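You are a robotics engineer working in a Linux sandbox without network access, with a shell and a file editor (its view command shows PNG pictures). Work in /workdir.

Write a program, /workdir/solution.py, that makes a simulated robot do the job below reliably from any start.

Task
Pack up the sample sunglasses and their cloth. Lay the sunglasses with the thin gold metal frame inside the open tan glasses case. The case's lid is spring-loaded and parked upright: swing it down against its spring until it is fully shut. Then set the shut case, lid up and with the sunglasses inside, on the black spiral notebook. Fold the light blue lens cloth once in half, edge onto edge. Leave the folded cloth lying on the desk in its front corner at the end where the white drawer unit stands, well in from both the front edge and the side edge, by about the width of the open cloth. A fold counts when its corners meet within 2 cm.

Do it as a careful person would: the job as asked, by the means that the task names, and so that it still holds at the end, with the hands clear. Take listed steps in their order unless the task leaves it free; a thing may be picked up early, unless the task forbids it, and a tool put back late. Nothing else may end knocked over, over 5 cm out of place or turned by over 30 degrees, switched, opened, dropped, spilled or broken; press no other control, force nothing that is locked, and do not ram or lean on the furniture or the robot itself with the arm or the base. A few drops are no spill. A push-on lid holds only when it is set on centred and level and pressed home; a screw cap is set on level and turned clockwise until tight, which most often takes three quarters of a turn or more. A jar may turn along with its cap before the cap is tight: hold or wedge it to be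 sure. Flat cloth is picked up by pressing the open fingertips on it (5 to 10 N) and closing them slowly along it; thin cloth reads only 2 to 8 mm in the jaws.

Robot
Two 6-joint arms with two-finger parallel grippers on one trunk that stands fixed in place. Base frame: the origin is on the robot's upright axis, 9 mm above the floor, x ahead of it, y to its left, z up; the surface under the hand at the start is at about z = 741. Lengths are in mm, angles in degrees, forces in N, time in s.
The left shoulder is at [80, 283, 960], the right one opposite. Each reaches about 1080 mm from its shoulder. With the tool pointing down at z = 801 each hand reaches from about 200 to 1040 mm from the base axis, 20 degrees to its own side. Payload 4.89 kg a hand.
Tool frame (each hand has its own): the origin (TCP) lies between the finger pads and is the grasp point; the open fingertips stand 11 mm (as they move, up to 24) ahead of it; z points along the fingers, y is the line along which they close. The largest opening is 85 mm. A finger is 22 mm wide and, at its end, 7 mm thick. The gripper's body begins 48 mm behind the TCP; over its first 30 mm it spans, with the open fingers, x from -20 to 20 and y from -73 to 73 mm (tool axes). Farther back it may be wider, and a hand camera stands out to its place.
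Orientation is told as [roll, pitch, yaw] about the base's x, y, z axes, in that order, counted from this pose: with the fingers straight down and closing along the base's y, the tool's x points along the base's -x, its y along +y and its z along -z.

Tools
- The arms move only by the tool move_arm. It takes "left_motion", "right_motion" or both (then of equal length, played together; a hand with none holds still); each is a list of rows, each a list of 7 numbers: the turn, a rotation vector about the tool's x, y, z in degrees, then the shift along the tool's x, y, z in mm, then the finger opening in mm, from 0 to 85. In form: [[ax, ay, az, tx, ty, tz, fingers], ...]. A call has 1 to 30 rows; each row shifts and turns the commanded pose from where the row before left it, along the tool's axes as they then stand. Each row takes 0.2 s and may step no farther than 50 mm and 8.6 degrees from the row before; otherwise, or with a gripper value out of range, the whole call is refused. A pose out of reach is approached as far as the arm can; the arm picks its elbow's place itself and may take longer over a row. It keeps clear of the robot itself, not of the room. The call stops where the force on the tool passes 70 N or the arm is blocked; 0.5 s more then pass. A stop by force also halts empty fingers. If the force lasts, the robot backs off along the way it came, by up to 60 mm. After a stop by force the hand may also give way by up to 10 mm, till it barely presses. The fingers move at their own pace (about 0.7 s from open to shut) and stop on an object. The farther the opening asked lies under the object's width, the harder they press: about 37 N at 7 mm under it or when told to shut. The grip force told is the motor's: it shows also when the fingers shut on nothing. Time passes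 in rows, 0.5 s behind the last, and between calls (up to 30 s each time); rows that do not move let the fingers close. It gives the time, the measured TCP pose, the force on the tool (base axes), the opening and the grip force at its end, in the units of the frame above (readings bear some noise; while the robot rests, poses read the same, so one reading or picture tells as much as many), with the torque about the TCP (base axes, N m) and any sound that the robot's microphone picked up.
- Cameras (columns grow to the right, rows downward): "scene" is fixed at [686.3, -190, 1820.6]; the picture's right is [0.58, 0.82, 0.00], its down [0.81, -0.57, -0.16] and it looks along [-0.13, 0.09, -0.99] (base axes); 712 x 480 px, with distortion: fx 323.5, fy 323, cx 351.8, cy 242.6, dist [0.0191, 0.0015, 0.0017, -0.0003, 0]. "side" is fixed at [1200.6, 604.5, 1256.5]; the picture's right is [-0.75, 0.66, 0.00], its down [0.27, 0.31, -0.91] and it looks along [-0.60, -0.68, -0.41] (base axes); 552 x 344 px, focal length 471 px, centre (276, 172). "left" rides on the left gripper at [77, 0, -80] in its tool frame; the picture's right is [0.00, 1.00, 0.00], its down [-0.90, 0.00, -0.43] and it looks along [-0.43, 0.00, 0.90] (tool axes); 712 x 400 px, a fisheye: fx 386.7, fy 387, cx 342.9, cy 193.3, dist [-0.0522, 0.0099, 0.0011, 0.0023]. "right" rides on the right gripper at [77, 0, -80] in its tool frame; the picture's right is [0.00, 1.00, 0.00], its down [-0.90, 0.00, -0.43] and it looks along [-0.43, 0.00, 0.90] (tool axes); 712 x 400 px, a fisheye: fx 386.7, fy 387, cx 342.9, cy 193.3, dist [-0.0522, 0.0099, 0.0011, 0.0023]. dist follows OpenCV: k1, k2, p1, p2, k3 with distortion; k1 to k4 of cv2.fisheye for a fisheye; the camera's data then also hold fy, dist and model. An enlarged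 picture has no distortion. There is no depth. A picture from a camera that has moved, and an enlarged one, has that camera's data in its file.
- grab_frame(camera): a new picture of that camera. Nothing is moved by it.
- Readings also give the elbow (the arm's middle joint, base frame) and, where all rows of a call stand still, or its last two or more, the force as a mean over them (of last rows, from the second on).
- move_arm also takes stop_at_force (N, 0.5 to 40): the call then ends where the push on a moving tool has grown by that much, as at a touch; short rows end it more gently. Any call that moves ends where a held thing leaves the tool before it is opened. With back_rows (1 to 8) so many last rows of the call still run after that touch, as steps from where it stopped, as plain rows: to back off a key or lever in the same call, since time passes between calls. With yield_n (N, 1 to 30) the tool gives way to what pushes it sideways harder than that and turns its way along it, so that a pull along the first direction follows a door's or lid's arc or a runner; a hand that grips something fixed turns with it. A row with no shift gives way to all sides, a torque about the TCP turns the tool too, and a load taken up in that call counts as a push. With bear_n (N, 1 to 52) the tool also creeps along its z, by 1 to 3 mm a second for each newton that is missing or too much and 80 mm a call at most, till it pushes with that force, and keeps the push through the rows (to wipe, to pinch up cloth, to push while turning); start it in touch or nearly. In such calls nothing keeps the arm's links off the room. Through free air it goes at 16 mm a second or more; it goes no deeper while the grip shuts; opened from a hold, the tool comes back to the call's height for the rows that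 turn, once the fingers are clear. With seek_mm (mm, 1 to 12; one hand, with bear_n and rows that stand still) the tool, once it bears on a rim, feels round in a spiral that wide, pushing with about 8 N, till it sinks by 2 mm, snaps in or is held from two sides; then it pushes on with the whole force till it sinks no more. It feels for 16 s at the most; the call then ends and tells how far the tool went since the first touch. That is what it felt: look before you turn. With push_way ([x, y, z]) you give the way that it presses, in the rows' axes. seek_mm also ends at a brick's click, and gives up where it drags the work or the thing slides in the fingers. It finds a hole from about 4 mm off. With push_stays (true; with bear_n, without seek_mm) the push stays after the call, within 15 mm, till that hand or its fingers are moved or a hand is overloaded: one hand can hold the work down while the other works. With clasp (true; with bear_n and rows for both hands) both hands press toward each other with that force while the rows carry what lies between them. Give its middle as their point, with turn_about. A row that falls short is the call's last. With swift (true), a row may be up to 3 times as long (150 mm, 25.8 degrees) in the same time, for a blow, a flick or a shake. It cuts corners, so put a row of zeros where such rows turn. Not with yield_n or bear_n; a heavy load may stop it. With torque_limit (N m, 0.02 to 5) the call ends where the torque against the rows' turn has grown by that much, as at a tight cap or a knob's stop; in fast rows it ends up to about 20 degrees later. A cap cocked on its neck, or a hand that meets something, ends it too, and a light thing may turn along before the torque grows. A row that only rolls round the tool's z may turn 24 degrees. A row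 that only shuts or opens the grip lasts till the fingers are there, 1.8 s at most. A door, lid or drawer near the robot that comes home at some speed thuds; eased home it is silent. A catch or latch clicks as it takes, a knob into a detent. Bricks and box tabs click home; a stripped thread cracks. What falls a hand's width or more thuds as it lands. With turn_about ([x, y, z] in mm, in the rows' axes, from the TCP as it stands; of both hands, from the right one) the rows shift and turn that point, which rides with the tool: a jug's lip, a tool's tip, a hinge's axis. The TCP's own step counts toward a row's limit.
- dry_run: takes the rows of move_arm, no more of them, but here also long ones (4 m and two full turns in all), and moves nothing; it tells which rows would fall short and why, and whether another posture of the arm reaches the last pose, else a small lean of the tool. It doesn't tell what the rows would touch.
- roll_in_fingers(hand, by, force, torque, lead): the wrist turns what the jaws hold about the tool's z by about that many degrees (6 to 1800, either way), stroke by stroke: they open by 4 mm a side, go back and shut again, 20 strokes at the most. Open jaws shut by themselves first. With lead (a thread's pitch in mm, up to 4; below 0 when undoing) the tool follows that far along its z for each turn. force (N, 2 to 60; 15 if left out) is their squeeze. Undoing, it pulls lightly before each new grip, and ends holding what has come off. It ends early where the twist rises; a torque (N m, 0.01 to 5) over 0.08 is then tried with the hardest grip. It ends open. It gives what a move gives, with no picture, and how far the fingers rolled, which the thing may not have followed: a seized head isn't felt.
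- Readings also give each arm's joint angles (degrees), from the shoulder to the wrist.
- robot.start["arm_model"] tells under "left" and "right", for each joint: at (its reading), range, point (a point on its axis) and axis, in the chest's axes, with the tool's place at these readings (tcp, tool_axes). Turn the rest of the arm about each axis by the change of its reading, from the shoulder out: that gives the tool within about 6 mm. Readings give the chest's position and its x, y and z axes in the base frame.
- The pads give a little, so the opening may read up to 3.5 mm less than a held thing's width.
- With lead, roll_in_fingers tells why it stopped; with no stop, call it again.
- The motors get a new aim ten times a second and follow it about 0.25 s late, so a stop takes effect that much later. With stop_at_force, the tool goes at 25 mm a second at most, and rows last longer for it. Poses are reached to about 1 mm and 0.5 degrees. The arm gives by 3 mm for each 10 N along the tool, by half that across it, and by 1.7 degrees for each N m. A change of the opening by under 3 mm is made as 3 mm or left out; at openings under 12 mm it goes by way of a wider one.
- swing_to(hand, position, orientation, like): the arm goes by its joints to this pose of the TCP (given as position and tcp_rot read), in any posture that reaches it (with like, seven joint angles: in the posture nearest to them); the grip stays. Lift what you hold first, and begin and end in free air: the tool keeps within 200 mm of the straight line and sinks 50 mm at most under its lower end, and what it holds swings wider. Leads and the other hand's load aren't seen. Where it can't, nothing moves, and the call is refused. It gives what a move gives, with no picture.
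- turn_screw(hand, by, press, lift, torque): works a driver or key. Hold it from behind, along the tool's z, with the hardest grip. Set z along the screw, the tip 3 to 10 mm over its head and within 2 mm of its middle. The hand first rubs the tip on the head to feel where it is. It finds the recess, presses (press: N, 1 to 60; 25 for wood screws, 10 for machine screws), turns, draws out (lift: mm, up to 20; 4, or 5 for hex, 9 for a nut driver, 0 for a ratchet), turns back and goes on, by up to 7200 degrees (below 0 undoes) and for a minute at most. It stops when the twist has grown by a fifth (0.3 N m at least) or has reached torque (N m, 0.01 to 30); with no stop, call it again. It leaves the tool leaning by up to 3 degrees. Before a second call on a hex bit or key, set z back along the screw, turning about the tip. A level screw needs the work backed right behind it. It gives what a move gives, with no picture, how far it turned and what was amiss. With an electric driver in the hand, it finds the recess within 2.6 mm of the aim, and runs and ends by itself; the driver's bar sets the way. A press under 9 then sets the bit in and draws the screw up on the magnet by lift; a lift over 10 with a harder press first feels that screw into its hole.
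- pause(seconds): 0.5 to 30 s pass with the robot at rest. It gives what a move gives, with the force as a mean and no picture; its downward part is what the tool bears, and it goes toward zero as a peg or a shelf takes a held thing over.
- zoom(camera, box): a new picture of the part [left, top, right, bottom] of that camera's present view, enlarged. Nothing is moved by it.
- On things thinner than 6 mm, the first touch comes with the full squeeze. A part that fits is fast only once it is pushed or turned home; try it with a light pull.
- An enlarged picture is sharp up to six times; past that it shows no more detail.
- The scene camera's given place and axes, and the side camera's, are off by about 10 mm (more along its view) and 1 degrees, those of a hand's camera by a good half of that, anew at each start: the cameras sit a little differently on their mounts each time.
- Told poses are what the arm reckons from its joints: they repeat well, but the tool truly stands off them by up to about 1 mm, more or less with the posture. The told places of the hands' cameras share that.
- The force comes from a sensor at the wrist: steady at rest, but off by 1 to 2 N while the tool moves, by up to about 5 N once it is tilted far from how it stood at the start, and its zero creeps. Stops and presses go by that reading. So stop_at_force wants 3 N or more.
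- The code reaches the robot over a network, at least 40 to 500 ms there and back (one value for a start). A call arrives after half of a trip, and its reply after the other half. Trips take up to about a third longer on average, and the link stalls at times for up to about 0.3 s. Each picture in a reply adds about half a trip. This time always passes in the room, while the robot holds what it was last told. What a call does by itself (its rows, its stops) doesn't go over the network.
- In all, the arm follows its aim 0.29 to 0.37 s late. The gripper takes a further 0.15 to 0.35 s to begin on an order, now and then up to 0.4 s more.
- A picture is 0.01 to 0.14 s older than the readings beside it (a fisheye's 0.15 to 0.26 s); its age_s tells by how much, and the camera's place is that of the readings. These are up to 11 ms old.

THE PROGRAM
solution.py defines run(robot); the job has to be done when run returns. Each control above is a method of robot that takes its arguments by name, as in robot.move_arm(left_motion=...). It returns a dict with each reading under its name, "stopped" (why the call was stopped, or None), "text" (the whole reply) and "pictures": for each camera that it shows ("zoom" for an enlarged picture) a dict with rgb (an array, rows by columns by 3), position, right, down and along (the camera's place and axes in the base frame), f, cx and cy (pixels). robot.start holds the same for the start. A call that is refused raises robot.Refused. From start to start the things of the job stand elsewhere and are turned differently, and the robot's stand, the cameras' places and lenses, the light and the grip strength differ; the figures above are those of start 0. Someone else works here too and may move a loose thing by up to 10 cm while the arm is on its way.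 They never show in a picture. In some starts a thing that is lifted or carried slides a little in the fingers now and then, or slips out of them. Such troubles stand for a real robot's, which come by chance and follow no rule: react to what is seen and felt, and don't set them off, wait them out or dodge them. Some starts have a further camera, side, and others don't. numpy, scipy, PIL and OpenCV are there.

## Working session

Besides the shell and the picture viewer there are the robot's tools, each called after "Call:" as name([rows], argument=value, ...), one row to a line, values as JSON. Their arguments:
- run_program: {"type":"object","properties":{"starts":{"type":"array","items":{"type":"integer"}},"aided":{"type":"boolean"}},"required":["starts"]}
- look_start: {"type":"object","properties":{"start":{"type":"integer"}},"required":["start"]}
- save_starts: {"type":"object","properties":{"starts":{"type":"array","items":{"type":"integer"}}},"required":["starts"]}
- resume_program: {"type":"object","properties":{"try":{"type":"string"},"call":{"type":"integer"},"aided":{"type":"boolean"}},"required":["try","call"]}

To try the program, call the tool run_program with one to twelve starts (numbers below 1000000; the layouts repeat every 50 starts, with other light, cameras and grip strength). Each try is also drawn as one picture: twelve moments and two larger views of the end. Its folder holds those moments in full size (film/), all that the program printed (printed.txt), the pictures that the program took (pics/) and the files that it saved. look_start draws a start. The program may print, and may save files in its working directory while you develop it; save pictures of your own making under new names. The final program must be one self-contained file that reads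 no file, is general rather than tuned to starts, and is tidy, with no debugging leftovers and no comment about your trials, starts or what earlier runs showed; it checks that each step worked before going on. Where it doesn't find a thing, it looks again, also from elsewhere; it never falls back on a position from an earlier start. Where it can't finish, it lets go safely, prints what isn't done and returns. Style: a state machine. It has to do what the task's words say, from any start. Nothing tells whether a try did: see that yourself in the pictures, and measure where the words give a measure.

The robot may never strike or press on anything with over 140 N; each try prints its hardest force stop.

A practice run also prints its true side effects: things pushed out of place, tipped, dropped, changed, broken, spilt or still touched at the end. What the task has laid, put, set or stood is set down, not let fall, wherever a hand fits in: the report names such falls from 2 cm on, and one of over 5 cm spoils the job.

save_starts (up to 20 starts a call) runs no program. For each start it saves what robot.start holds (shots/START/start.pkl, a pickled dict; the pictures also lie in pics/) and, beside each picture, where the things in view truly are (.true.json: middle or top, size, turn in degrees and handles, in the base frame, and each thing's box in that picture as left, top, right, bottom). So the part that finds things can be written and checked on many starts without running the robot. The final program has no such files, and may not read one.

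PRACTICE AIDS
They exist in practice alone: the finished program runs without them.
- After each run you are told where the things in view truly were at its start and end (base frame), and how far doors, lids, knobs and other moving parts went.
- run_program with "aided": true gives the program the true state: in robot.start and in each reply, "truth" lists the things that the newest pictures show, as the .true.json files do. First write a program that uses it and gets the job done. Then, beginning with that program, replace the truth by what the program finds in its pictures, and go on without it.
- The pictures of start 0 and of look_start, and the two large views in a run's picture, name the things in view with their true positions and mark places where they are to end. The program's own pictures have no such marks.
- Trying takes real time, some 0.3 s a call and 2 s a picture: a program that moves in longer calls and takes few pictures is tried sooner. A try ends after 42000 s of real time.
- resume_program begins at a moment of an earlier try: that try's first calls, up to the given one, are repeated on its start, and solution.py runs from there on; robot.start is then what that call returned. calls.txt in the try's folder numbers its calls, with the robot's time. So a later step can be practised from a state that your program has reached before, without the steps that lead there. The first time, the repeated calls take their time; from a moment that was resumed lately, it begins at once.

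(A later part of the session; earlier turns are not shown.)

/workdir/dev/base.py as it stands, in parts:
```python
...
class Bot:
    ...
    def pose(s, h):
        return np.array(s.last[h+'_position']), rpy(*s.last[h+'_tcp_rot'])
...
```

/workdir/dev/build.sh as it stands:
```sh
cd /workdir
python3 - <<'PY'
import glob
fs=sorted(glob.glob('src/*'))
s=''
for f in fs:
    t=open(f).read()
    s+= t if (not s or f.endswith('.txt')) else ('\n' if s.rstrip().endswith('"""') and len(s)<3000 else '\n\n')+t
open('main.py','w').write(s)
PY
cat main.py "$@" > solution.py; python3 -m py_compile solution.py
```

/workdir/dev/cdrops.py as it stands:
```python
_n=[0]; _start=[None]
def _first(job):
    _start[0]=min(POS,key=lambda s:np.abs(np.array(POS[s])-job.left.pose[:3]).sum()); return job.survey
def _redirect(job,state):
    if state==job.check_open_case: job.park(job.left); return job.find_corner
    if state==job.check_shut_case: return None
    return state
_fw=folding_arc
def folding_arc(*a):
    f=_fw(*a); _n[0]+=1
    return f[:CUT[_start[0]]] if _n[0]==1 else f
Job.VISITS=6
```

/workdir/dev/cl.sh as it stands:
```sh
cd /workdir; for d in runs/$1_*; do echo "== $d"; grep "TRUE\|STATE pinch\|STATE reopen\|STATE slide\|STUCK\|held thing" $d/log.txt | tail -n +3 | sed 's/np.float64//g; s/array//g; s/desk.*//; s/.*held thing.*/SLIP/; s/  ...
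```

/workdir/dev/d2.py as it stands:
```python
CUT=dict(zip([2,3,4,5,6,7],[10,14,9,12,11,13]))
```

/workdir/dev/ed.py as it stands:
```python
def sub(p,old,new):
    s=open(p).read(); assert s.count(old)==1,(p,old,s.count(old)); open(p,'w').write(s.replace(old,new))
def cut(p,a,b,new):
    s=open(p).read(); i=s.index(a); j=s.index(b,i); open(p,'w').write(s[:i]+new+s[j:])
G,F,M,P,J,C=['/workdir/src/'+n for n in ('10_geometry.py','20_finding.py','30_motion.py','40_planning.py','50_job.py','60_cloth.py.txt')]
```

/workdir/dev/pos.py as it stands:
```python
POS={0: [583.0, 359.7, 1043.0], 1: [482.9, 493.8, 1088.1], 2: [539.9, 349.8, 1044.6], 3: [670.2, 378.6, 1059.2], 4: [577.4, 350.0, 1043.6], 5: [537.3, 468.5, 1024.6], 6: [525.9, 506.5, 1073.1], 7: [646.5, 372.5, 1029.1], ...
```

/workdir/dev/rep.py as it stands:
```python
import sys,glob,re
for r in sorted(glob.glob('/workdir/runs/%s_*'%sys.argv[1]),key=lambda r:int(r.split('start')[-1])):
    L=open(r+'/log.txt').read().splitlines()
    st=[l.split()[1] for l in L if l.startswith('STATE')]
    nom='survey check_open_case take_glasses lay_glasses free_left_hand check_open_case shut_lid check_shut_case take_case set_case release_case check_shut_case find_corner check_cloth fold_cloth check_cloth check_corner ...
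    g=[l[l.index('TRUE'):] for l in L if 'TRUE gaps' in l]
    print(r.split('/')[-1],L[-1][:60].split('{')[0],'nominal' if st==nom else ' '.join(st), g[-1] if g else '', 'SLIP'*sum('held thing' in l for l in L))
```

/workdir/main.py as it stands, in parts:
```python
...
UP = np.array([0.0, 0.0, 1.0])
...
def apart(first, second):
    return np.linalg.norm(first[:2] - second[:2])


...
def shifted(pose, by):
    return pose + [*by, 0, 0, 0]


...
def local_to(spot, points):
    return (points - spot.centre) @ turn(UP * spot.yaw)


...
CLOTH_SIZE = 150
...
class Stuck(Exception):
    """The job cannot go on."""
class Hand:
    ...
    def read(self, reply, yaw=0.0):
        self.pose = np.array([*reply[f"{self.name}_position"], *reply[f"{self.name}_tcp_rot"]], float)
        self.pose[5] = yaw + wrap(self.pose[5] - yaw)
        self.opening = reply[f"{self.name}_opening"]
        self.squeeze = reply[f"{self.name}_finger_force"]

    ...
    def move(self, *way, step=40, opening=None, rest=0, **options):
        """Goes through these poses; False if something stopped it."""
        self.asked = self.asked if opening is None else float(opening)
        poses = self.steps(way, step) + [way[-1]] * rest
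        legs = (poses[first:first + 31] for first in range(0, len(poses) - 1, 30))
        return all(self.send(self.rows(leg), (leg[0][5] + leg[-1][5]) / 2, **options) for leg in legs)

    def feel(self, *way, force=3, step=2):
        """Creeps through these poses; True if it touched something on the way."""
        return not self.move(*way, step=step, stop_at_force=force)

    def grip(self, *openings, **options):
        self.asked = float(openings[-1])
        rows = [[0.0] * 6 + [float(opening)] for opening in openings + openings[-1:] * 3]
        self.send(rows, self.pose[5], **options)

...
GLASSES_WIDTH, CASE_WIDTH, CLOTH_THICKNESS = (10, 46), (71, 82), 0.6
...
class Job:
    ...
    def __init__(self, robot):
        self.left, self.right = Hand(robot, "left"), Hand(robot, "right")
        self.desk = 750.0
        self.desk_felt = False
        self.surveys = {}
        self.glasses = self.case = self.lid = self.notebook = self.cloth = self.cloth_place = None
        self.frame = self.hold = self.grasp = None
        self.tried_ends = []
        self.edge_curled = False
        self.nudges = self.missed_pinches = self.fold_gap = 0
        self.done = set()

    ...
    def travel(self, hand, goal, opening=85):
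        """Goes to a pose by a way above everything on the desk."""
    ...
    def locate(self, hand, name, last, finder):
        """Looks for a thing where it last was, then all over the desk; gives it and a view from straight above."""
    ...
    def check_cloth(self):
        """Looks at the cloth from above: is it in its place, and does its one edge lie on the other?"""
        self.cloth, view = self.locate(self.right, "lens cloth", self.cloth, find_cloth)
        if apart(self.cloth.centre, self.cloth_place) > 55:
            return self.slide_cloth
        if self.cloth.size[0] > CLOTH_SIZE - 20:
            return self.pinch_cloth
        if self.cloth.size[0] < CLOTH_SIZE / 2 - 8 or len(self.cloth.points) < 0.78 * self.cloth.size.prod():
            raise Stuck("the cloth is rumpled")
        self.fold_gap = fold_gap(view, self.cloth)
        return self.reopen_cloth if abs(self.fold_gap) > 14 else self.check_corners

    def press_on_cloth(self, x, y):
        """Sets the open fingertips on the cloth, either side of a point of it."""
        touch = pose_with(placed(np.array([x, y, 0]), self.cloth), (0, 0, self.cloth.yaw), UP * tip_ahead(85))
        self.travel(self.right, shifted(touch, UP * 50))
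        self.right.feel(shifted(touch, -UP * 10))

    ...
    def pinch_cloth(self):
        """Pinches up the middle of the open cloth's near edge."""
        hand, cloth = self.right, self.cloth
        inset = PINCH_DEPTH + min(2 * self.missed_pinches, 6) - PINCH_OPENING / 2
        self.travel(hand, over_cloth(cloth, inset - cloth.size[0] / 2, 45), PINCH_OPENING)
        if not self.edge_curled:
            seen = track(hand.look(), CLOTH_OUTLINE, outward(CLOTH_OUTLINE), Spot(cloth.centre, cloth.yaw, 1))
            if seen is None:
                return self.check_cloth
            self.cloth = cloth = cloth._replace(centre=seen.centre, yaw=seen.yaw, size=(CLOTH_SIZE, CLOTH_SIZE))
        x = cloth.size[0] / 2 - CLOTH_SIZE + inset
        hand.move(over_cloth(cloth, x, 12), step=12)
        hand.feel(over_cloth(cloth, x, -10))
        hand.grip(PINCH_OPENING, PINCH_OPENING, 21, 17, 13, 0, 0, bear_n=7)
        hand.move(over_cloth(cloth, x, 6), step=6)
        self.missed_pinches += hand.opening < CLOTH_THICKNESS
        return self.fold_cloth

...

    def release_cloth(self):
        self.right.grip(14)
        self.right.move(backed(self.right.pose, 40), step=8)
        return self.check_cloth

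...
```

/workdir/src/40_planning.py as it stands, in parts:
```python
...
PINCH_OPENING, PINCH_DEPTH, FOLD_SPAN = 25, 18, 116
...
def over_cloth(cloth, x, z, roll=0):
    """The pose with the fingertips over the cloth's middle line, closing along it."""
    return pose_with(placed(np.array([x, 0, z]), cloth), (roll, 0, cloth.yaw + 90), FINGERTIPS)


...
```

Call:
run_program(starts=[3,5,7], aided=true)

```text
start 3: the program ran to its end; ended at 221 s after 91 calls; force stops 0; side effects: none; picture: runs/035_start3/film.png
truly, at the start (base frame, mm): gold sunglasses middle [347.0, 315.0, 770.0], turned -122.0 degrees; tan case top [541.0, 215.0, 756.0], turned -141.0 degrees; tan case lid middle [580.0, 168.0, 812.0], turned to 100.0 degrees (shut 0.0, open 100.0); tan glasses case middle [541.0, 215.0, 765.0], turned -141.0 degrees; notebook middle [452.0, -24.0, 760.0], turned 74.0 degrees; lens cloth middle [446.0, -207.0, 754.0], its own corners [[374.0, -129.0, 754.0], [369.0, -279.0, 754.0], [519.0, -285.0, 754.0], [524.0, -135.0, 754.0]], 100% lying open; desk right corner top [446.0, -212.0, 754.0], turned -96.0 degrees; caliper middle [639.0, -231.0, 756.0], turned -96.0 degrees; caliper slide middle [648.0, -164.0, 757.0], slid to 0.0 (shut 0.0, open 150.0); eraser middle [663.0, -59.0, 760.0], turned -26.0 degrees; black felt pen middle [914.0, 411.0, 759.0], turned -55.0 degrees; ruler roller middle [864.0, 174.0, 763.0], turned to 0.1 degrees (shut 0.0, open 360.0); rolling ruler middle [883.0, 182.0, 764.0], turned -67.0 degrees; sunglasses sketch middle [912.0, 514.0, 754.0], its own corners [[743.0, 564.0, 754.0], [821.0, 363.0, 754.0], [1081.0, 464.0, 754.0], [1003.0, 666.0, 754.0]], 100% lying open; black felt pen cap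 middle [734.0, 82.0, 760.0], turned -126.0 degrees; gold sunglasses inner arm middle [363.0, 320.0, 761.0], turned to -0.0 degrees (shut 0.0, open 86.0)
truly, at the end (base frame, mm): gold sunglasses middle [347.0, 315.0, 770.0], turned -122.0 degrees; tan case top [541.0, 215.0, 756.0], turned -141.0 degrees; tan case lid middle [580.0, 168.0, 812.0], turned to 100.0 degrees (shut 0.0, open 100.0); tan glasses case middle [541.0, 215.0, 765.0], turned -141.0 degrees; notebook middle [452.0, -24.0, 760.0], turned 74.0 degrees; lens cloth middle [415.0, -215.0, 759.0], its own corners [[430.0, -135.0, 756.0], [467.0, -251.0, 754.0], [441.0, -292.0, 754.0], [425.0, -143.0, 754.0]], 48% lying open; desk right corner top [446.0, -212.0, 754.0], turned -96.0 degrees; caliper middle [639.0, -231.0, 756.0], turned -96.0 degrees; caliper slide middle [648.0, -164.0, 757.0], slid to 0.0 (shut 0.0, open 150.0); eraser middle [663.0, -59.0, 760.0], turned -26.0 degrees; gold sunglasses inner arm middle [363.0, 320.0, 761.0], turned to -0.0 degrees (shut 0.0, open 86.0); gold sunglasses outer arm middle [352.0, 298.0, 756.0], turned to 1.2 degrees (shut 0.0, open 86.0); black felt pen cap middle [734.0, 82.0, 760.0], turned -126.0 degrees
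truly, parts that move: tan case lid turns from 0 (shut) to 100 (open) degrees: 100 at the start, 100 to 100 on the way, 100 at the end; caliper slide slides from 0 (shut) to 150 (open) mm: 0 at the start, 0 to 0 on the way, 0 at the end; ruler roller turns from 0 (shut) to 360 (open) degrees: 0.1 at the start, 0.1 to 0.1 on the way, 0.1 at the end; gold sunglasses inner arm turns from 0 (shut) to 86 (open) degrees: -0 at the start, -0 to -0 on the way, -0 at the end; gold sunglasses outer arm turns from 0 (shut) to 86 (open) degrees: 1.2 at the start, 1.2 to 1.2 on the way, 1.2 at the end
Stopped because no progress at 'check_cloth'. Not done: lay the sunglasses in the case; shut the lid; set the case on the notebook; fold the cloth and leave it in the desk's corner.

start 5: the program ran to its end; ended at 116 s after 48 calls; force stops 0; side effects: none; picture: runs/035_start5/film.png
truly, at the start (base frame, mm): gold sunglasses middle [439.0, 495.0, 771.0], turned 161.0 degrees; tan case top [448.0, 345.0, 757.0], turned -130.0 degrees; tan case lid middle [495.0, 306.0, 813.0], turned to 100.0 degrees (shut 0.0, open 100.0); tan glasses case middle [448.0, 345.0, 765.0], turned -130.0 degrees; notebook middle [489.0, 83.0, 761.0], turned 83.0 degrees; lens cloth middle [480.0, -116.0, 755.0], its own corners [[395.0, -53.0, 755.0], [416.0, -201.0, 755.0], [565.0, -180.0, 755.0], [544.0, -32.0, 755.0]], 100% lying open; desk right corner top [480.0, -121.0, 754.0], turned -86.0 degrees; gold sunglasses inner arm middle [448.0, 480.0, 762.0], turned to -0.0 degrees (shut 0.0, open 86.0); gold sunglasses outer arm middle [424.0, 486.0, 757.0], turned to 1.2 degrees (shut 0.0, open 86.0); caliper slide middle [672.0, -39.0, 758.0], slid to 0.0 (shut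 0.0, open 150.0); eraser middle [667.0, 67.0, 761.0], turned -16.0 degrees; caliper middle [674.0, -107.0, 757.0], turned -86.0 degrees; black felt pen cap middle [712.0, 219.0, 761.0], turned -116.0 degrees; black felt pen middle [832.0, 575.0, 760.0], turned -44.0 degrees; ruler roller middle [824.0, 332.0, 763.0], turned to 0.1 degrees (shut 0.0, open 360.0); rolling ruler middle [841.0, 343.0, 765.0], turned -56.0 degrees
truly, at the end (base frame, mm): gold sunglasses middle [439.0, 495.0, 771.0], turned 161.0 degrees; tan case top [448.0, 345.0, 757.0], turned -130.0 degrees; tan case lid middle [495.0, 306.0, 813.0], turned to 100.0 degrees (shut 0.0, open 100.0); tan glasses case middle [448.0, 345.0, 765.0], turned -130.0 degrees; notebook middle [489.0, 83.0, 761.0], turned 83.0 degrees; lens cloth middle [447.0, -122.0, 761.0], its own corners [[458.0, -65.0, 755.0], [484.0, -186.0, 755.0], [506.0, -184.0, 755.0], [472.0, -38.0, 755.0]], 54% lying open; desk right corner top [480.0, -121.0, 754.0], turned -86.0 degrees; gold sunglasses inner arm middle [448.0, 480.0, 762.0], turned to -0.0 degrees (shut 0.0, open 86.0); gold sunglasses outer arm middle [424.0, 486.0, 757.0], turned to 1.2 degrees (shut 0.0, open 86.0); black felt pen cap middle [712.0, 219.0, 761.0], turned -116.0 degrees
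truly, parts that move: tan case lid turns from 0 (shut) to 100 (open) degrees: 100 at the start, 100 to 100 on the way, 100 at the end; gold sunglasses inner arm turns from 0 (shut) to 86 (open) degrees: -0 at the start, -0 to -0 on the way, -0 at the end; gold sunglasses outer arm turns from 0 (shut) to 86 (open) degrees: 1.2 at the start, 1.2 to 1.2 on the way, 1.2 at the end; caliper slide slides from 0 (shut) to 150 (open) mm: 0 at the start, 0 to 0 on the way, 0 at the end; ruler roller turns from 0 (shut) to 360 (open) degrees: 0.1 at the start, 0.1 to 0.1 on the way, 0.1 at the end

start 7: the program ran to its end; ended at 232 s after 89 calls; force stops 0; side effects: none; picture: runs/035_start7/film.png
truly, at the start (base frame, mm): gold sunglasses middle [453.0, 368.0, 758.0], turned -151.0 degrees; tan case top [559.0, 194.0, 744.0], turned -137.0 degrees; tan case lid middle [600.0, 149.0, 800.0], turned to 100.0 degrees (shut 0.0, open 100.0); tan glasses case middle [559.0, 194.0, 753.0], turned -137.0 degrees; notebook middle [409.0, -27.0, 748.0], turned 6.0 degrees; lens cloth middle [491.0, -234.0, 742.0], its own corners [[414.0, -161.0, 742.0], [419.0, -311.0, 742.0], [568.0, -307.0, 742.0], [564.0, -157.0, 742.0]], 100% lying open; desk right corner top [491.0, -239.0, 742.0], turned -92.0 degrees; caliper slide middle [690.0, -178.0, 745.0], slid to 0.0 (shut 0.0, open 150.0); caliper middle [685.0, -246.0, 744.0], turned -92.0 degrees; eraser middle [698.0, -72.0, 748.0], turned -22.0 degrees; gold sunglasses inner arm middle [470.0, 365.0, 749.0], turned to -0.0 degrees (shut 0.0, open 86.0); gold sunglasses outer arm middle [449.0, 350.0, 744.0], turned to 1.2 degrees (shut 0.0, open 86.0); black felt pen middle [918.0, 413.0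, 747.0], turned -51.0 degrees; black felt pen cap middle [760.0, 74.0, 748.0], turned -122.0 degrees; sunglasses sketch middle [909.0, 516.0, 742.0], its own corners [[737.0, 555.0, 742.0], [829.0, 359.0, 742.0], [1082.0, 477.0, 742.0], [990.0, 673.0, 742.0]], 100% lying open; ruler roller middle [883.0, 173.0, 751.0], turned to 0.1 degrees (shut 0.0, open 360.0)
truly, at the end (base frame, mm): gold sunglasses middle [453.0, 368.0, 758.0], turned -151.0 degrees; tan case top [559.0, 194.0, 744.0], turned -137.0 degrees; tan case lid middle [600.0, 149.0, 800.0], turned to 100.0 degrees (shut 0.0, open 100.0); tan glasses case middle [559.0, 194.0, 753.0], turned -137.0 degrees; notebook middle [409.0, -27.0, 748.0], turned 6.0 degrees; lens cloth middle [483.0, -239.0, 745.0], its own corners [[497.0, -166.0, 743.0], [513.0, -296.0, 755.0], [534.0, -312.0, 742.0], [525.0, -162.0, 742.0]], 56% lying open; desk right corner top [491.0, -239.0, 742.0], turned -92.0 degrees; caliper middle [685.0, -246.0, 744.0], turned -92.0 degrees; caliper slide middle [690.0, -178.0, 745.0], slid to 0.0 (shut 0.0, open 150.0); gold sunglasses inner arm middle [470.0, 365.0, 749.0], turned to -0.0 degrees (shut 0.0, open 86.0); gold sunglasses outer arm middle [449.0, 350.0, 744.0], turned to 1.2 degrees (shut 0.0, open 86.0); eraser middle [698.0, -72.0, 748.0], turned -22.0 degrees
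truly, parts that move: tan case lid turns from 0 (shut) to 100 (open) degrees: 100 at the start, 100 to 100 on the way, 100 at the end; caliper slide slides from 0 (shut) to 150 (open) mm: 0 at the start, 0 to 0 on the way, 0 at the end; gold sunglasses inner arm turns from 0 (shut) to 86 (open) degrees: -0 at the start, -0 to -0 on the way, -0 at the end; gold sunglasses outer arm turns from 0 (shut) to 86 (open) degrees: 1.2 at the start, 1.2 to 1.2 on the way, 1.2 at the end; ruler roller turns from 0 (shut) to 360 (open) degrees: 0.1 at the start, 0.1 to 0.1 on the way, 0.1 at the end
Stopped because no progress at 'check_cloth'. Not done: lay the sunglasses in the case; shut the lid; set the case on the notebook; fold the cloth and leave it in the desk's corner.
```

```bash
cd /workdir && bash dev/cl.sh 035; grep -A18 "STATE reopen" runs/035_start7/log.txt | head -19 | cut -c1-150
```

```text
== runs/035_start3
STATE pinch_cloth 
 (-4.3), ([ 83.4, 154.7]), (0.93)) TRUE gaps [-32.   9.   0.] [-8. 13.  0.] top 21
   TRUE? est gap 20
STATE reopen_cloth 
 (-4.8), ([ 83.7, 155.2]), (0.92)) TRUE gaps [-28.   3.   0.] [-19.  26.   0.] top 20
   TRUE? est gap 20
STATE reopen_cloth 
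 (1.0), ([ 81.2, 156.1]), (0.94)) TRUE gaps [-30.  -2.   0.] [-30.  24.   0.] top 23
   TRUE? est gap 23
STATE reopen_cloth 
 (6.3), ([ 88.7, 155.9]), (0.76)) TRUE gaps [0. 7. 0.] [35. 34.  0.] top 26
STATE slide_cloth 
 (6.5), ([ 87.9, 153.4]), (0.8)) TRUE gaps [10.  7.  4.] [35. 32.  0.] top 17
 (6.5), ([ 89.5, 153.8]), (0.79)) TRUE gaps [10.  7.  4.] [35. 32.  0.] top 17
   TRUE? est gap -32
STATE reopen_cloth 
== runs/035_start5
STATE pinch_cloth 
 (6.8), ([103. , 153.4]), (0.95)) TRUE gaps [-52. -10.   0.] [-59.  -5.   0.] top 12
   TRUE? est gap 59
STATE reopen_cloth 
 (11.6), ([ 79.1, 157.5]), (0.91)) TRUE gaps [-14. -27.   0.] [-22.  -2.   0.] top 21
   TRUE? est gap 11
 (13.4), ([ 72.7, 162.6]), (0.92)) TRUE gaps [-14. -27.   0.] [-22.  -2.   0.] top 21
== runs/035_start7
STATE pinch_cloth 
 (-0.7), ([ 97.1, 151.2]), (0.97)) TRUE gaps [-45.  -1.   0.] [-45.   5.   0.] top 10
   TRUE? est gap 47
STATE reopen_cloth 
 (1.6), ([ 81.2, 156.3]), (0.91)) TRUE gaps [-13. -11.   0.] [-23.   2.   1.] top 20
   TRUE? est gap 15
STATE reopen_cloth 
 (6.3), ([ 82.4, 157. ]), (0.92)) TRUE gaps [-18. -11.   0.] [-26.   1.   1.] top 20
   TRUE? est gap 18
STATE reopen_cloth 
 (7.9), ([ 81.5, 156.3]), (0.93)) TRUE gaps [-22. -10.   0.] [-23.   5.   1.] top 21
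   TRUE? est gap 22
STATE reopen_cloth 
 (3.6), ([ 81.1, 155.6]), (0.94)) TRUE gaps [-29.  -5.   0.] [-18.  14.   1.] top 21
STATE slide_cloth 
STATE reopen_cloth desk 741.6 None 
  78.9 r [453.3, -236.0, 789.8] [0.4, -0.2, 89.3] F [-0.4, 0.1, -0.2] open 24.8 0.1  
  82.5 r [453.5, -236.2, 766.7] [0.2, 0.3, 89.2] F [-0.5, 0.3, 1.3] open 24.8 0.6 {'stop_at_force': 3} stopped in row 14 (right hand): the force on th
  83.5 r [453.5, -235.9, 767.7] [0.2, 0.3, 89.2] F [-0.3, 0.3, -0.4] open 24.8 0.1  
  86.2 r [453.5, -235.9, 767.7] [0.2, 0.3, 89.2] F [-0.4, 0.0, -0.7] open 1.6 29.9  
  87.2 r [453.5, -235.9, 772.0] [-0.3, 0.0, 89.2] F [-0.3, -0.1, -0.4] open 1.6 30.6  
  92.5 r [370.1, -235.7, 777.7] [0.2, -0.2, 89.6] F [-0.5, -0.1, -0.2] open 1.6 30.1  
      MOVED lens cloth [ 464. -236.  744.] [ 401. -232.  745.] None None 
STATE fold_cloth desk 741.6 None 
  94.0 r [359.9, -235.2, 770.4] [-0.2, 0.1, 89.3] F [-0.5, 0.0, 0.1] open 1.6 29.7  
      MOVED lens cloth [ 401. -232.  745.] [ 393. -234.  744.] None None 
  99.3 r [482.7, -236.2, 770.8] [45.0, 0.0, 89.1] F [-1.9, -1.9, 0.2] open 1.6 29.7  
      MOVED lens cloth [ 393. -234.  744.] [ 460. -233.  748.] None None 
STATE release_cloth desk 741.6 None 
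  101.3 r [482.6, -236.3, 771.0] [45.0, 0.0, 89.1] F [-1.7, -1.9, 0.4] open 13.6 0.2  
  103.2 r [510.6, -236.3, 799.2] [44.9, 0.0, 89.1] F [-1.2, -2.1, 0.2] open 13.6 0.0  
STATE check_cloth desk 741.6 None 
  104.9 r [510.5, -236.3, 891.7] [44.9, 0.0, 89.1] F [-1.0, -1.9, -0.2] open 13.6 0.2  
  109.1 r [521.3, -236.9, 962.5] [0.0, 16.9, 0.1] F [-0.8, -0.6, -0.1] open 84.9 0.1  
```

```bash
cd /workdir && python3 - <<'E'
exec(open('dev/ed.py').read())
s=open(P).read(); i=s.index('def folding_arc')
open(P,'w').write(s[:i]+'''def folding_arc(cloth, start, span):
    """The arc on which a pinched edge is laid over, with the hand coming to lean that way."""
    return [over_cloth(cloth, start + span * (1 - np.cos(angle)) / 2, 1 + 55 * np.sin(angle) + 3.8 * angle,
                       min(45, 17.2 * angle)) for angle in np.linspace(0.2, np.pi, 22)]
''')
cut(C,"        self.missed_pinches += hand","    def release_cloth",'''        if hand.opening < CLOTH_THICKNESS:
            self.missed_pinches += 1
            return self.release_cloth
        return self.fold_cloth

    def fold_cloth(self):
        """Draws the pinched cloth out flat and lays the pinched edge on the far one."""
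        hand, cloth = self.right, self.cloth
        start = min(local_to(cloth, self.cloth_place)[0] - 0.67 * CLOTH_SIZE, local_to(cloth, hand.pose[:3])[0])
        if hand.move(over_cloth(cloth, start, 6), step=6):
            hand.move(*folding_arc(cloth, start, FOLD_SPAN - 10 * self.edge_curled))
        self.edge_curled = True
        return self.release_cloth

    def even_out_fold(self):
        """Takes the upper layer's edge, just clear of the lower layer, and moves it by what the fold is off."""
        hand, cloth = self.right, self.cloth
        x = cloth.size[0] / 2 - max(self.fold_gap, 0) - PINCH_DEPTH
        self.travel(hand, over_cloth(cloth, x, 25), PINCH_OPENING)
        hand.feel(over_cloth(cloth, x, -10))
        hand.move(shifted(hand.pose, UP))
        hand.grip(17, 0)
        hand.move(over_cloth(cloth, x, 8), step=6)
        if hand.opening > CLOTH_THICKNESS:
            hand.move(*folding_arc(cloth, x, self.fold_gap + 5)[7:], step=8)
            self.crease_loose = True
        return self.release_cloth

    def press_crease(self):
        self.press_on_cloth(12 - self.cloth.size[0] / 2, 0)
        self.crease_loose = False
        return self.check_cloth

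''')
sub(C,"self.reopen_cloth","self.even_out_fold")
sub(C,"        if apart(self.cloth.centre","        if self.crease_loose:\n            return self.press_crease\n        if apart(self.cloth.centre")
sub(J,"self.edge_curled = False","self.edge_curled = self.crease_loose = False")
E
sed -i 's/STATE reopen/STATE even\\|STATE press_cr/' dev/cl.sh; sed -i 's/Job.VISITS=6/Job.VISITS=9/' dev/cdrops.py; bash dev/build.sh dev/hooks.py dev/pos.py dev/cdrops.py dev/d2.py
```

```text
(no output)
```

Call:
run_program(starts=[3,5,7], aided=true)

```text
start 3: the program ran to its end; ended at 226 s after 98 calls; force stops 0; side effects: none; picture: runs/036_start3/film.png
truly, at the start (base frame, mm): gold sunglasses middle [347.0, 315.0, 770.0], turned -122.0 degrees; tan case top [541.0, 215.0, 756.0], turned -141.0 degrees; tan case lid middle [580.0, 168.0, 812.0], turned to 100.0 degrees (shut 0.0, open 100.0); tan glasses case middle [541.0, 215.0, 765.0], turned -141.0 degrees; notebook middle [452.0, -24.0, 760.0], turned 74.0 degrees; lens cloth middle [446.0, -207.0, 754.0], its own corners [[374.0, -129.0, 754.0], [369.0, -279.0, 754.0], [519.0, -285.0, 754.0], [524.0, -135.0, 754.0]], 100% lying open; desk right corner top [446.0, -212.0, 754.0], turned -96.0 degrees; caliper middle [639.0, -231.0, 756.0], turned -96.0 degrees; caliper slide middle [648.0, -164.0, 757.0], slid to 0.0 (shut 0.0, open 150.0); eraser middle [663.0, -59.0, 760.0], turned -26.0 degrees; black felt pen middle [914.0, 411.0, 759.0], turned -55.0 degrees; ruler roller middle [864.0, 174.0, 763.0], turned to 0.1 degrees (shut 0.0, open 360.0); rolling ruler middle [883.0, 182.0, 764.0], turned -67.0 degrees; sunglasses sketch middle [912.0, 514.0, 754.0], its own corners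 [[743.0, 564.0, 754.0], [821.0, 363.0, 754.0], [1081.0, 464.0, 754.0], [1003.0, 666.0, 754.0]], 100% lying open; black felt pen cap middle [734.0, 82.0, 760.0], turned -126.0 degrees; gold sunglasses inner arm middle [363.0, 320.0, 761.0], turned to -0.0 degrees (shut 0.0, open 86.0)
truly, at the end (base frame, mm): gold sunglasses middle [347.0, 315.0, 770.0], turned -122.0 degrees; tan case top [541.0, 215.0, 756.0], turned -141.0 degrees; tan case lid middle [580.0, 168.0, 812.0], turned to 100.0 degrees (shut 0.0, open 100.0); tan glasses case middle [541.0, 215.0, 765.0], turned -141.0 degrees; notebook middle [452.0, -24.0, 760.0], turned 74.0 degrees; lens cloth middle [495.0, -208.0, 757.0], its own corners [[515.0, -139.0, 765.0], [530.0, -273.0, 757.0], [550.0, -275.0, 754.0], [528.0, -127.0, 754.0]], 55% lying open; desk right corner top [446.0, -212.0, 754.0], turned -96.0 degrees; caliper middle [639.0, -231.0, 756.0], turned -96.0 degrees; caliper slide middle [648.0, -164.0, 757.0], slid to 0.0 (shut 0.0, open 150.0); eraser middle [663.0, -59.0, 760.0], turned -26.0 degrees; gold sunglasses inner arm middle [363.0, 320.0, 761.0], turned to -0.0 degrees (shut 0.0, open 86.0); gold sunglasses outer arm middle [352.0, 298.0, 756.0], turned to 1.2 degrees (shut 0.0, open 86.0); black felt pen cap middle [734.0, 82.0, 760.0], turned -126.0 degrees
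truly, parts that move: tan case lid turns from 0 (shut) to 100 (open) degrees: 100 at the start, 100 to 100 on the way, 100 at the end; caliper slide slides from 0 (shut) to 150 (open) mm: 0 at the start, 0 to 0 on the way, 0 at the end; ruler roller turns from 0 (shut) to 360 (open) degrees: 0.1 at the start, 0.1 to 0.1 on the way, 0.1 at the end; gold sunglasses inner arm turns from 0 (shut) to 86 (open) degrees: -0 at the start, -0 to -0 on the way, -0 at the end; gold sunglasses outer arm turns from 0 (shut) to 86 (open) degrees: 1.2 at the start, 1.2 to 1.2 on the way, 1.2 at the end
Stopped because no progress at 'check_cloth'. Not done: lay the sunglasses in the case; shut the lid; set the case on the notebook; fold the cloth and leave it in the desk's corner.

start 5: the program ran to its end; ended at 250 s after 98 calls; force stops 0; side effects: none; picture: runs/036_start5/film.png
truly, at the start (base frame, mm): gold sunglasses middle [439.0, 495.0, 771.0], turned 161.0 degrees; tan case top [448.0, 345.0, 757.0], turned -130.0 degrees; tan case lid middle [495.0, 306.0, 813.0], turned to 100.0 degrees (shut 0.0, open 100.0); tan glasses case middle [448.0, 345.0, 765.0], turned -130.0 degrees; notebook middle [489.0, 83.0, 761.0], turned 83.0 degrees; lens cloth middle [480.0, -116.0, 755.0], its own corners [[395.0, -53.0, 755.0], [416.0, -201.0, 755.0], [565.0, -180.0, 755.0], [544.0, -32.0, 755.0]], 100% lying open; desk right corner top [480.0, -121.0, 754.0], turned -86.0 degrees; gold sunglasses inner arm middle [448.0, 480.0, 762.0], turned to -0.0 degrees (shut 0.0, open 86.0); gold sunglasses outer arm middle [424.0, 486.0, 757.0], turned to 1.2 degrees (shut 0.0, open 86.0); caliper slide middle [672.0, -39.0, 758.0], slid to 0.0 (shut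 0.0, open 150.0); eraser middle [667.0, 67.0, 761.0], turned -16.0 degrees; caliper middle [674.0, -107.0, 757.0], turned -86.0 degrees; black felt pen cap middle [712.0, 219.0, 761.0], turned -116.0 degrees; black felt pen middle [832.0, 575.0, 760.0], turned -44.0 degrees; ruler roller middle [824.0, 332.0, 763.0], turned to 0.1 degrees (shut 0.0, open 360.0); rolling ruler middle [841.0, 343.0, 765.0], turned -56.0 degrees
truly, at the end (base frame, mm): gold sunglasses middle [439.0, 495.0, 771.0], turned 161.0 degrees; tan case top [448.0, 345.0, 757.0], turned -130.0 degrees; tan case lid middle [495.0, 306.0, 813.0], turned to 100.0 degrees (shut 0.0, open 100.0); tan glasses case middle [448.0, 345.0, 765.0], turned -130.0 degrees; notebook middle [489.0, 83.0, 761.0], turned 83.0 degrees; lens cloth middle [502.0, -112.0, 758.0], its own corners [[487.0, -41.0, 757.0], [559.0, -141.0, 771.0], [582.0, -147.0, 755.0], [493.0, -26.0, 755.0]], 57% lying open; desk right corner top [480.0, -121.0, 754.0], turned -86.0 degrees; caliper middle [674.0, -107.0, 757.0], turned -86.0 degrees; caliper slide middle [672.0, -39.0, 758.0], slid to 0.0 (shut 0.0, open 150.0); eraser middle [667.0, 67.0, 761.0], turned -16.0 degrees; gold sunglasses inner arm middle [448.0, 480.0, 762.0], turned to -0.0 degrees (shut 0.0, open 86.0); gold sunglasses outer arm middle [424.0, 486.0, 757.0], turned to 1.2 degrees (shut 0.0, open 86.0); black felt pen cap middle [712.0, 219.0, 761.0], turned -116.0 degrees
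truly, parts that move: tan case lid turns from 0 (shut) to 100 (open) degrees: 100 at the start, 100 to 100 on the way, 100 at the end; gold sunglasses inner arm turns from 0 (shut) to 86 (open) degrees: -0 at the start, -0 to -0 on the way, -0 at the end; gold sunglasses outer arm turns from 0 (shut) to 86 (open) degrees: 1.2 at the start, 1.2 to 1.2 on the way, 1.2 at the end; caliper slide slides from 0 (shut) to 150 (open) mm: 0 at the start, 0 to 0 on the way, 0 at the end; ruler roller turns from 0 (shut) to 360 (open) degrees: 0.1 at the start, 0.1 to 0.1 on the way, 0.1 at the end
Stopped because no progress at 'check_cloth'. Not done: lay the sunglasses in the case; shut the lid; set the case on the notebook; fold the cloth and leave it in the desk's corner.

start 7: the program ran to its end; ended at 246 s after 100 calls; force stops 0; side effects: none; picture: runs/036_start7/film.png
truly, at the start (base frame, mm): gold sunglasses middle [453.0, 368.0, 758.0], turned -151.0 degrees; tan case top [559.0, 194.0, 744.0], turned -137.0 degrees; tan case lid middle [600.0, 149.0, 800.0], turned to 100.0 degrees (shut 0.0, open 100.0); tan glasses case middle [559.0, 194.0, 753.0], turned -137.0 degrees; notebook middle [409.0, -27.0, 748.0], turned 6.0 degrees; lens cloth middle [491.0, -234.0, 742.0], its own corners [[414.0, -161.0, 742.0], [419.0, -311.0, 742.0], [568.0, -307.0, 742.0], [564.0, -157.0, 742.0]], 100% lying open; desk right corner top [491.0, -239.0, 742.0], turned -92.0 degrees; caliper slide middle [690.0, -178.0, 745.0], slid to 0.0 (shut 0.0, open 150.0); caliper middle [685.0, -246.0, 744.0], turned -92.0 degrees; eraser middle [698.0, -72.0, 748.0], turned -22.0 degrees; gold sunglasses inner arm middle [470.0, 365.0, 749.0],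 turned to -0.0 degrees (shut 0.0, open 86.0); gold sunglasses outer arm middle [449.0, 350.0, 744.0], turned to 1.2 degrees (shut 0.0, open 86.0); black felt pen middle [918.0, 413.0, 747.0], turned -51.0 degrees; black felt pen cap middle [760.0, 74.0, 748.0], turned -122.0 degrees; sunglasses sketch middle [909.0, 516.0, 742.0], its own corners [[737.0, 555.0, 742.0], [829.0, 359.0, 742.0], [1082.0, 477.0, 742.0], [990.0, 673.0, 742.0]], 100% lying open; ruler roller middle [883.0, 173.0, 751.0], turned to 0.1 degrees (shut 0.0, open 360.0)
truly, at the end (base frame, mm): gold sunglasses middle [453.0, 368.0, 758.0], turned -151.0 degrees; tan case top [559.0, 194.0, 744.0], turned -137.0 degrees; tan case lid middle [600.0, 149.0, 800.0], turned to 100.0 degrees (shut 0.0, open 100.0); tan glasses case middle [559.0, 194.0, 753.0], turned -137.0 degrees; notebook middle [409.0, -27.0, 748.0], turned 6.0 degrees; lens cloth middle [552.0, -212.0, 745.0], its own corners [[532.0, -141.0, 742.0], [605.0, -253.0, 753.0], [632.0, -252.0, 742.0], [554.0, -124.0, 742.0]], 59% lying open; desk right corner top [491.0, -239.0, 742.0], turned -92.0 degrees; caliper slide middle [690.0, -178.0, 745.0], slid to 0.0 (shut 0.0, open 150.0); caliper middle [685.0, -246.0, 744.0], turned -92.0 degrees; eraser middle [698.0, -72.0, 748.0], turned -22.0 degrees; gold sunglasses inner arm middle [470.0, 365.0, 749.0], turned to -0.0 degrees (shut 0.0, open 86.0); gold sunglasses outer arm middle [449.0, 350.0, 744.0], turned to 1.2 degrees (shut 0.0, open 86.0); black felt pen cap middle [760.0, 74.0, 748.0], turned -122.0 degrees
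truly, parts that move: tan case lid turns from 0 (shut) to 100 (open) degrees: 100 at the start, 100 to 100 on the way, 100 at the end; caliper slide slides from 0 (shut) to 150 (open) mm: 0 at the start, 0 to 0 on the way, 0 at the end; gold sunglasses inner arm turns from 0 (shut) to 86 (open) degrees: -0 at the start, -0 to -0 on the way, -0 at the end; gold sunglasses outer arm turns from 0 (shut) to 86 (open) degrees: 1.2 at the start, 1.2 to 1.2 on the way, 1.2 at the end; ruler roller turns from 0 (shut) to 360 (open) degrees: 0.1 at the start, 0.1 to 0.1 on the way, 0.1 at the end
Stopped because no progress at 'check_cloth'. Not done: lay the sunglasses in the case; shut the lid; set the case on the notebook; fold the cloth and leave it in the desk's corner.
```

```bash
cd /workdir && bash dev/cl.sh 036
```

```text
== runs/036_start3
STATE pinch_cloth 
 (-3.1), ([ 86.5, 155.6]), (0.94)) TRUE gaps [-30.  -1.   0.] [-32.   3.   0.] top 19
   TRUE? est gap 30
STATE even_out_fold 
 (-0.9), ([ 86.2, 153.2]), (0.95)) TRUE gaps [-27.  -6.   0.] [-30.   4.   0.] top 14
STATE press_crease 
 (-2.7), ([ 88.9, 150.4]), (0.97)) TRUE gaps [-31.  -4.   0.] [-29.   6.   0.] top 11
   TRUE? est gap 31
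STATE even_out_fold 
 (0.0), ([ 86., 152.]), (0.96)) TRUE gaps [-26.  -7.   0.] [-29.   4.   1.] top 12
STATE press_crease 
 (-1.2), ([ 88.4, 150.4]), (0.97)) TRUE gaps [-30.  -4.   0.] [-29.   6.   0.] top 10
STATE slide_cloth 
 (-1.1), ([ 89.4, 149.3]), (0.97)) TRUE gaps [-29.  -6.  13.] [-30.   7.   3.] top 13
 (-1.1), ([ 88.8, 149.3]), (0.98)) TRUE gaps [-29.  -6.  13.] [-30.   7.   3.] top 13
   TRUE? est gap 31
STATE even_out_fold 
 (1.3), ([ 84.4, 152.1]), (0.96)) TRUE gaps [-24.  -9.  12.] [-26.   6.   3.] top 13
STATE press_crease 
 (0.9), ([ 88.4, 149.5]), (0.97)) TRUE gaps [-27. -10.  13.] [-28.   6.   2.] top 13
   TRUE? est gap 30
STATE even_out_fold 
== runs/036_start5
STATE pinch_cloth 
 (7.4), ([103.7, 153.6]), (0.95)) TRUE gaps [-55. -10.   0.] [-60.  -6.   0.] top 12
   TRUE? est gap 60
STATE even_out_fold 
 (8.1), ([ 76., 159.]), (0.93)) TRUE gaps [-16.  -8.   0.] [-19.   2.   0.] top 21
STATE press_crease 
 (8.4), ([ 81.2, 150.9]), (0.97)) TRUE gaps [-13.  -7.   0.] [-15.   3.   1.] top 9
   TRUE? est gap 15
STATE even_out_fold 
 (13.7), ([ 80.3, 152.1]), (0.96)) TRUE gaps [-12.  -9.   0.] [-14.   7.   1.] top 11
STATE press_crease 
 (13.7), ([ 81.3, 150.9]), (0.96)) TRUE gaps [-12.  -8.   0.] [-15.   6.   1.] top 11
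   TRUE? est gap 16
STATE even_out_fold 
 (27.3), ([ 80.5, 151.3]), (0.96)) TRUE gaps [ -7. -12.   0.] [-18.   6.   0.] top 12
STATE press_crease 
 (27.1), ([ 81.4, 150.8]), (0.96)) TRUE gaps [-11. -13.   0.] [-19.   5.   1.] top 12
STATE slide_cloth 
 (27.3), ([ 82.6, 149. ]), (0.86)) TRUE gaps [ -9. -13.   7.] [-23.   6.  18.] top 18
 (27.1), ([ 81.4, 150.4]), (0.97)) TRUE gaps [ -9. -13.   7.] [-23.   6.  18.] top 18
   TRUE? est gap 16
STATE even_out_fold 
== runs/036_start7
STATE pinch_cloth 
 (0.0), ([101., 153.]), (0.96)) TRUE gaps [-55.  -1.   0.] [-53.   5.   0.] top 11
   TRUE? est gap 55
STATE even_out_fold 
 (4.1), ([ 85. , 158.2]), (0.92)) TRUE gaps [-32.  -7.   0.] [-35.   3.   1.] top 21
 (3.8), ([ 86.2, 157.6]), (0.93)) TRUE gaps [-32.  -7.   0.] [-35.   3.   1.] top 21
STATE press_crease 
 (2.9), ([ 89.2, 151.7]), (0.97)) TRUE gaps [-30.  -6.   0.] [-32.   4.   1.] top 10
   TRUE? est gap 32
STATE even_out_fold 
 (12.4), ([ 87. , 153.9]), (0.95)) TRUE gaps [-26. -10.   0.] [-30.   0.   2.] top 13
STATE press_crease 
 (11.8), ([ 89. , 151.2]), (0.97)) TRUE gaps [-29. -10.   0.] [-31.   1.   2.] top 9
STATE slide_cloth 
 (11.8), ([ 89.6, 151.4]), (0.97)) TRUE gaps [-29. -10.   0.] [-33.   3.  12.] top 12
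 (12.0), ([ 89.3, 151.3]), (0.97)) TRUE gaps [-29. -10.   0.] [-33.   3.  12.] top 12
   TRUE? est gap 32
STATE even_out_fold 
 (20.6), ([ 86.4, 153.9]), (0.94)) TRUE gaps [-26. -12.   0.] [-28.   2.   9.] top 13
STATE press_crease 
 (22.0), ([ 88.9, 151.1]), (0.96)) TRUE gaps [-28. -14.   0.] [-30.   2.  14.] top 14
   TRUE? est gap 31
STATE even_out_fold 
```

```bash
cd /workdir && python3 - <<'E'
exec(open('dev/ed.py').read())
sub(C,"        if self.crease_loose:\n            return self.press_crease\n","")
sub(C,"        return self.even_out_fold if abs(self.fold_gap) > 14 else self.check_corners\n","""        if abs(self.fold_gap) < 17:
            return self.check_corners
        if self.fold_pulls == 2:
            raise Stuck(f"the cloth's corners stay {abs(self.fold_gap):.0f} mm apart")
        return self.even_out_fold
""")
cut(C,"            self.crease_loose = True\n","    def release_cloth",'''        self.fold_pulls += 1
        self.release_cloth()
        return self.press_crease

    def press_crease(self):
        self.cloth, _ = self.locate(self.right, "lens cloth", self.cloth, find_cloth)
        self.press_on_cloth(12 - self.cloth.size[0] / 2, 0)
        return self.check_cloth

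''')
sub(J,"self.edge_curled = self.crease_loose = False","self.edge_curled = False")
sub(J,"self.fold_gap = 0","self.fold_pulls = self.fold_gap = 0")
sub('/workdir/dev/rep.py',"shut_lid check","shut_lid press_lid_home check"); sub('/workdir/dev/rep.py',"check_cloth fold_cloth check_cloth","check_cloth pinch_cloth fold_cloth release_cloth check_cloth")
E
bash dev/build.sh dev/hooks.py
```

```text
(no output)
```

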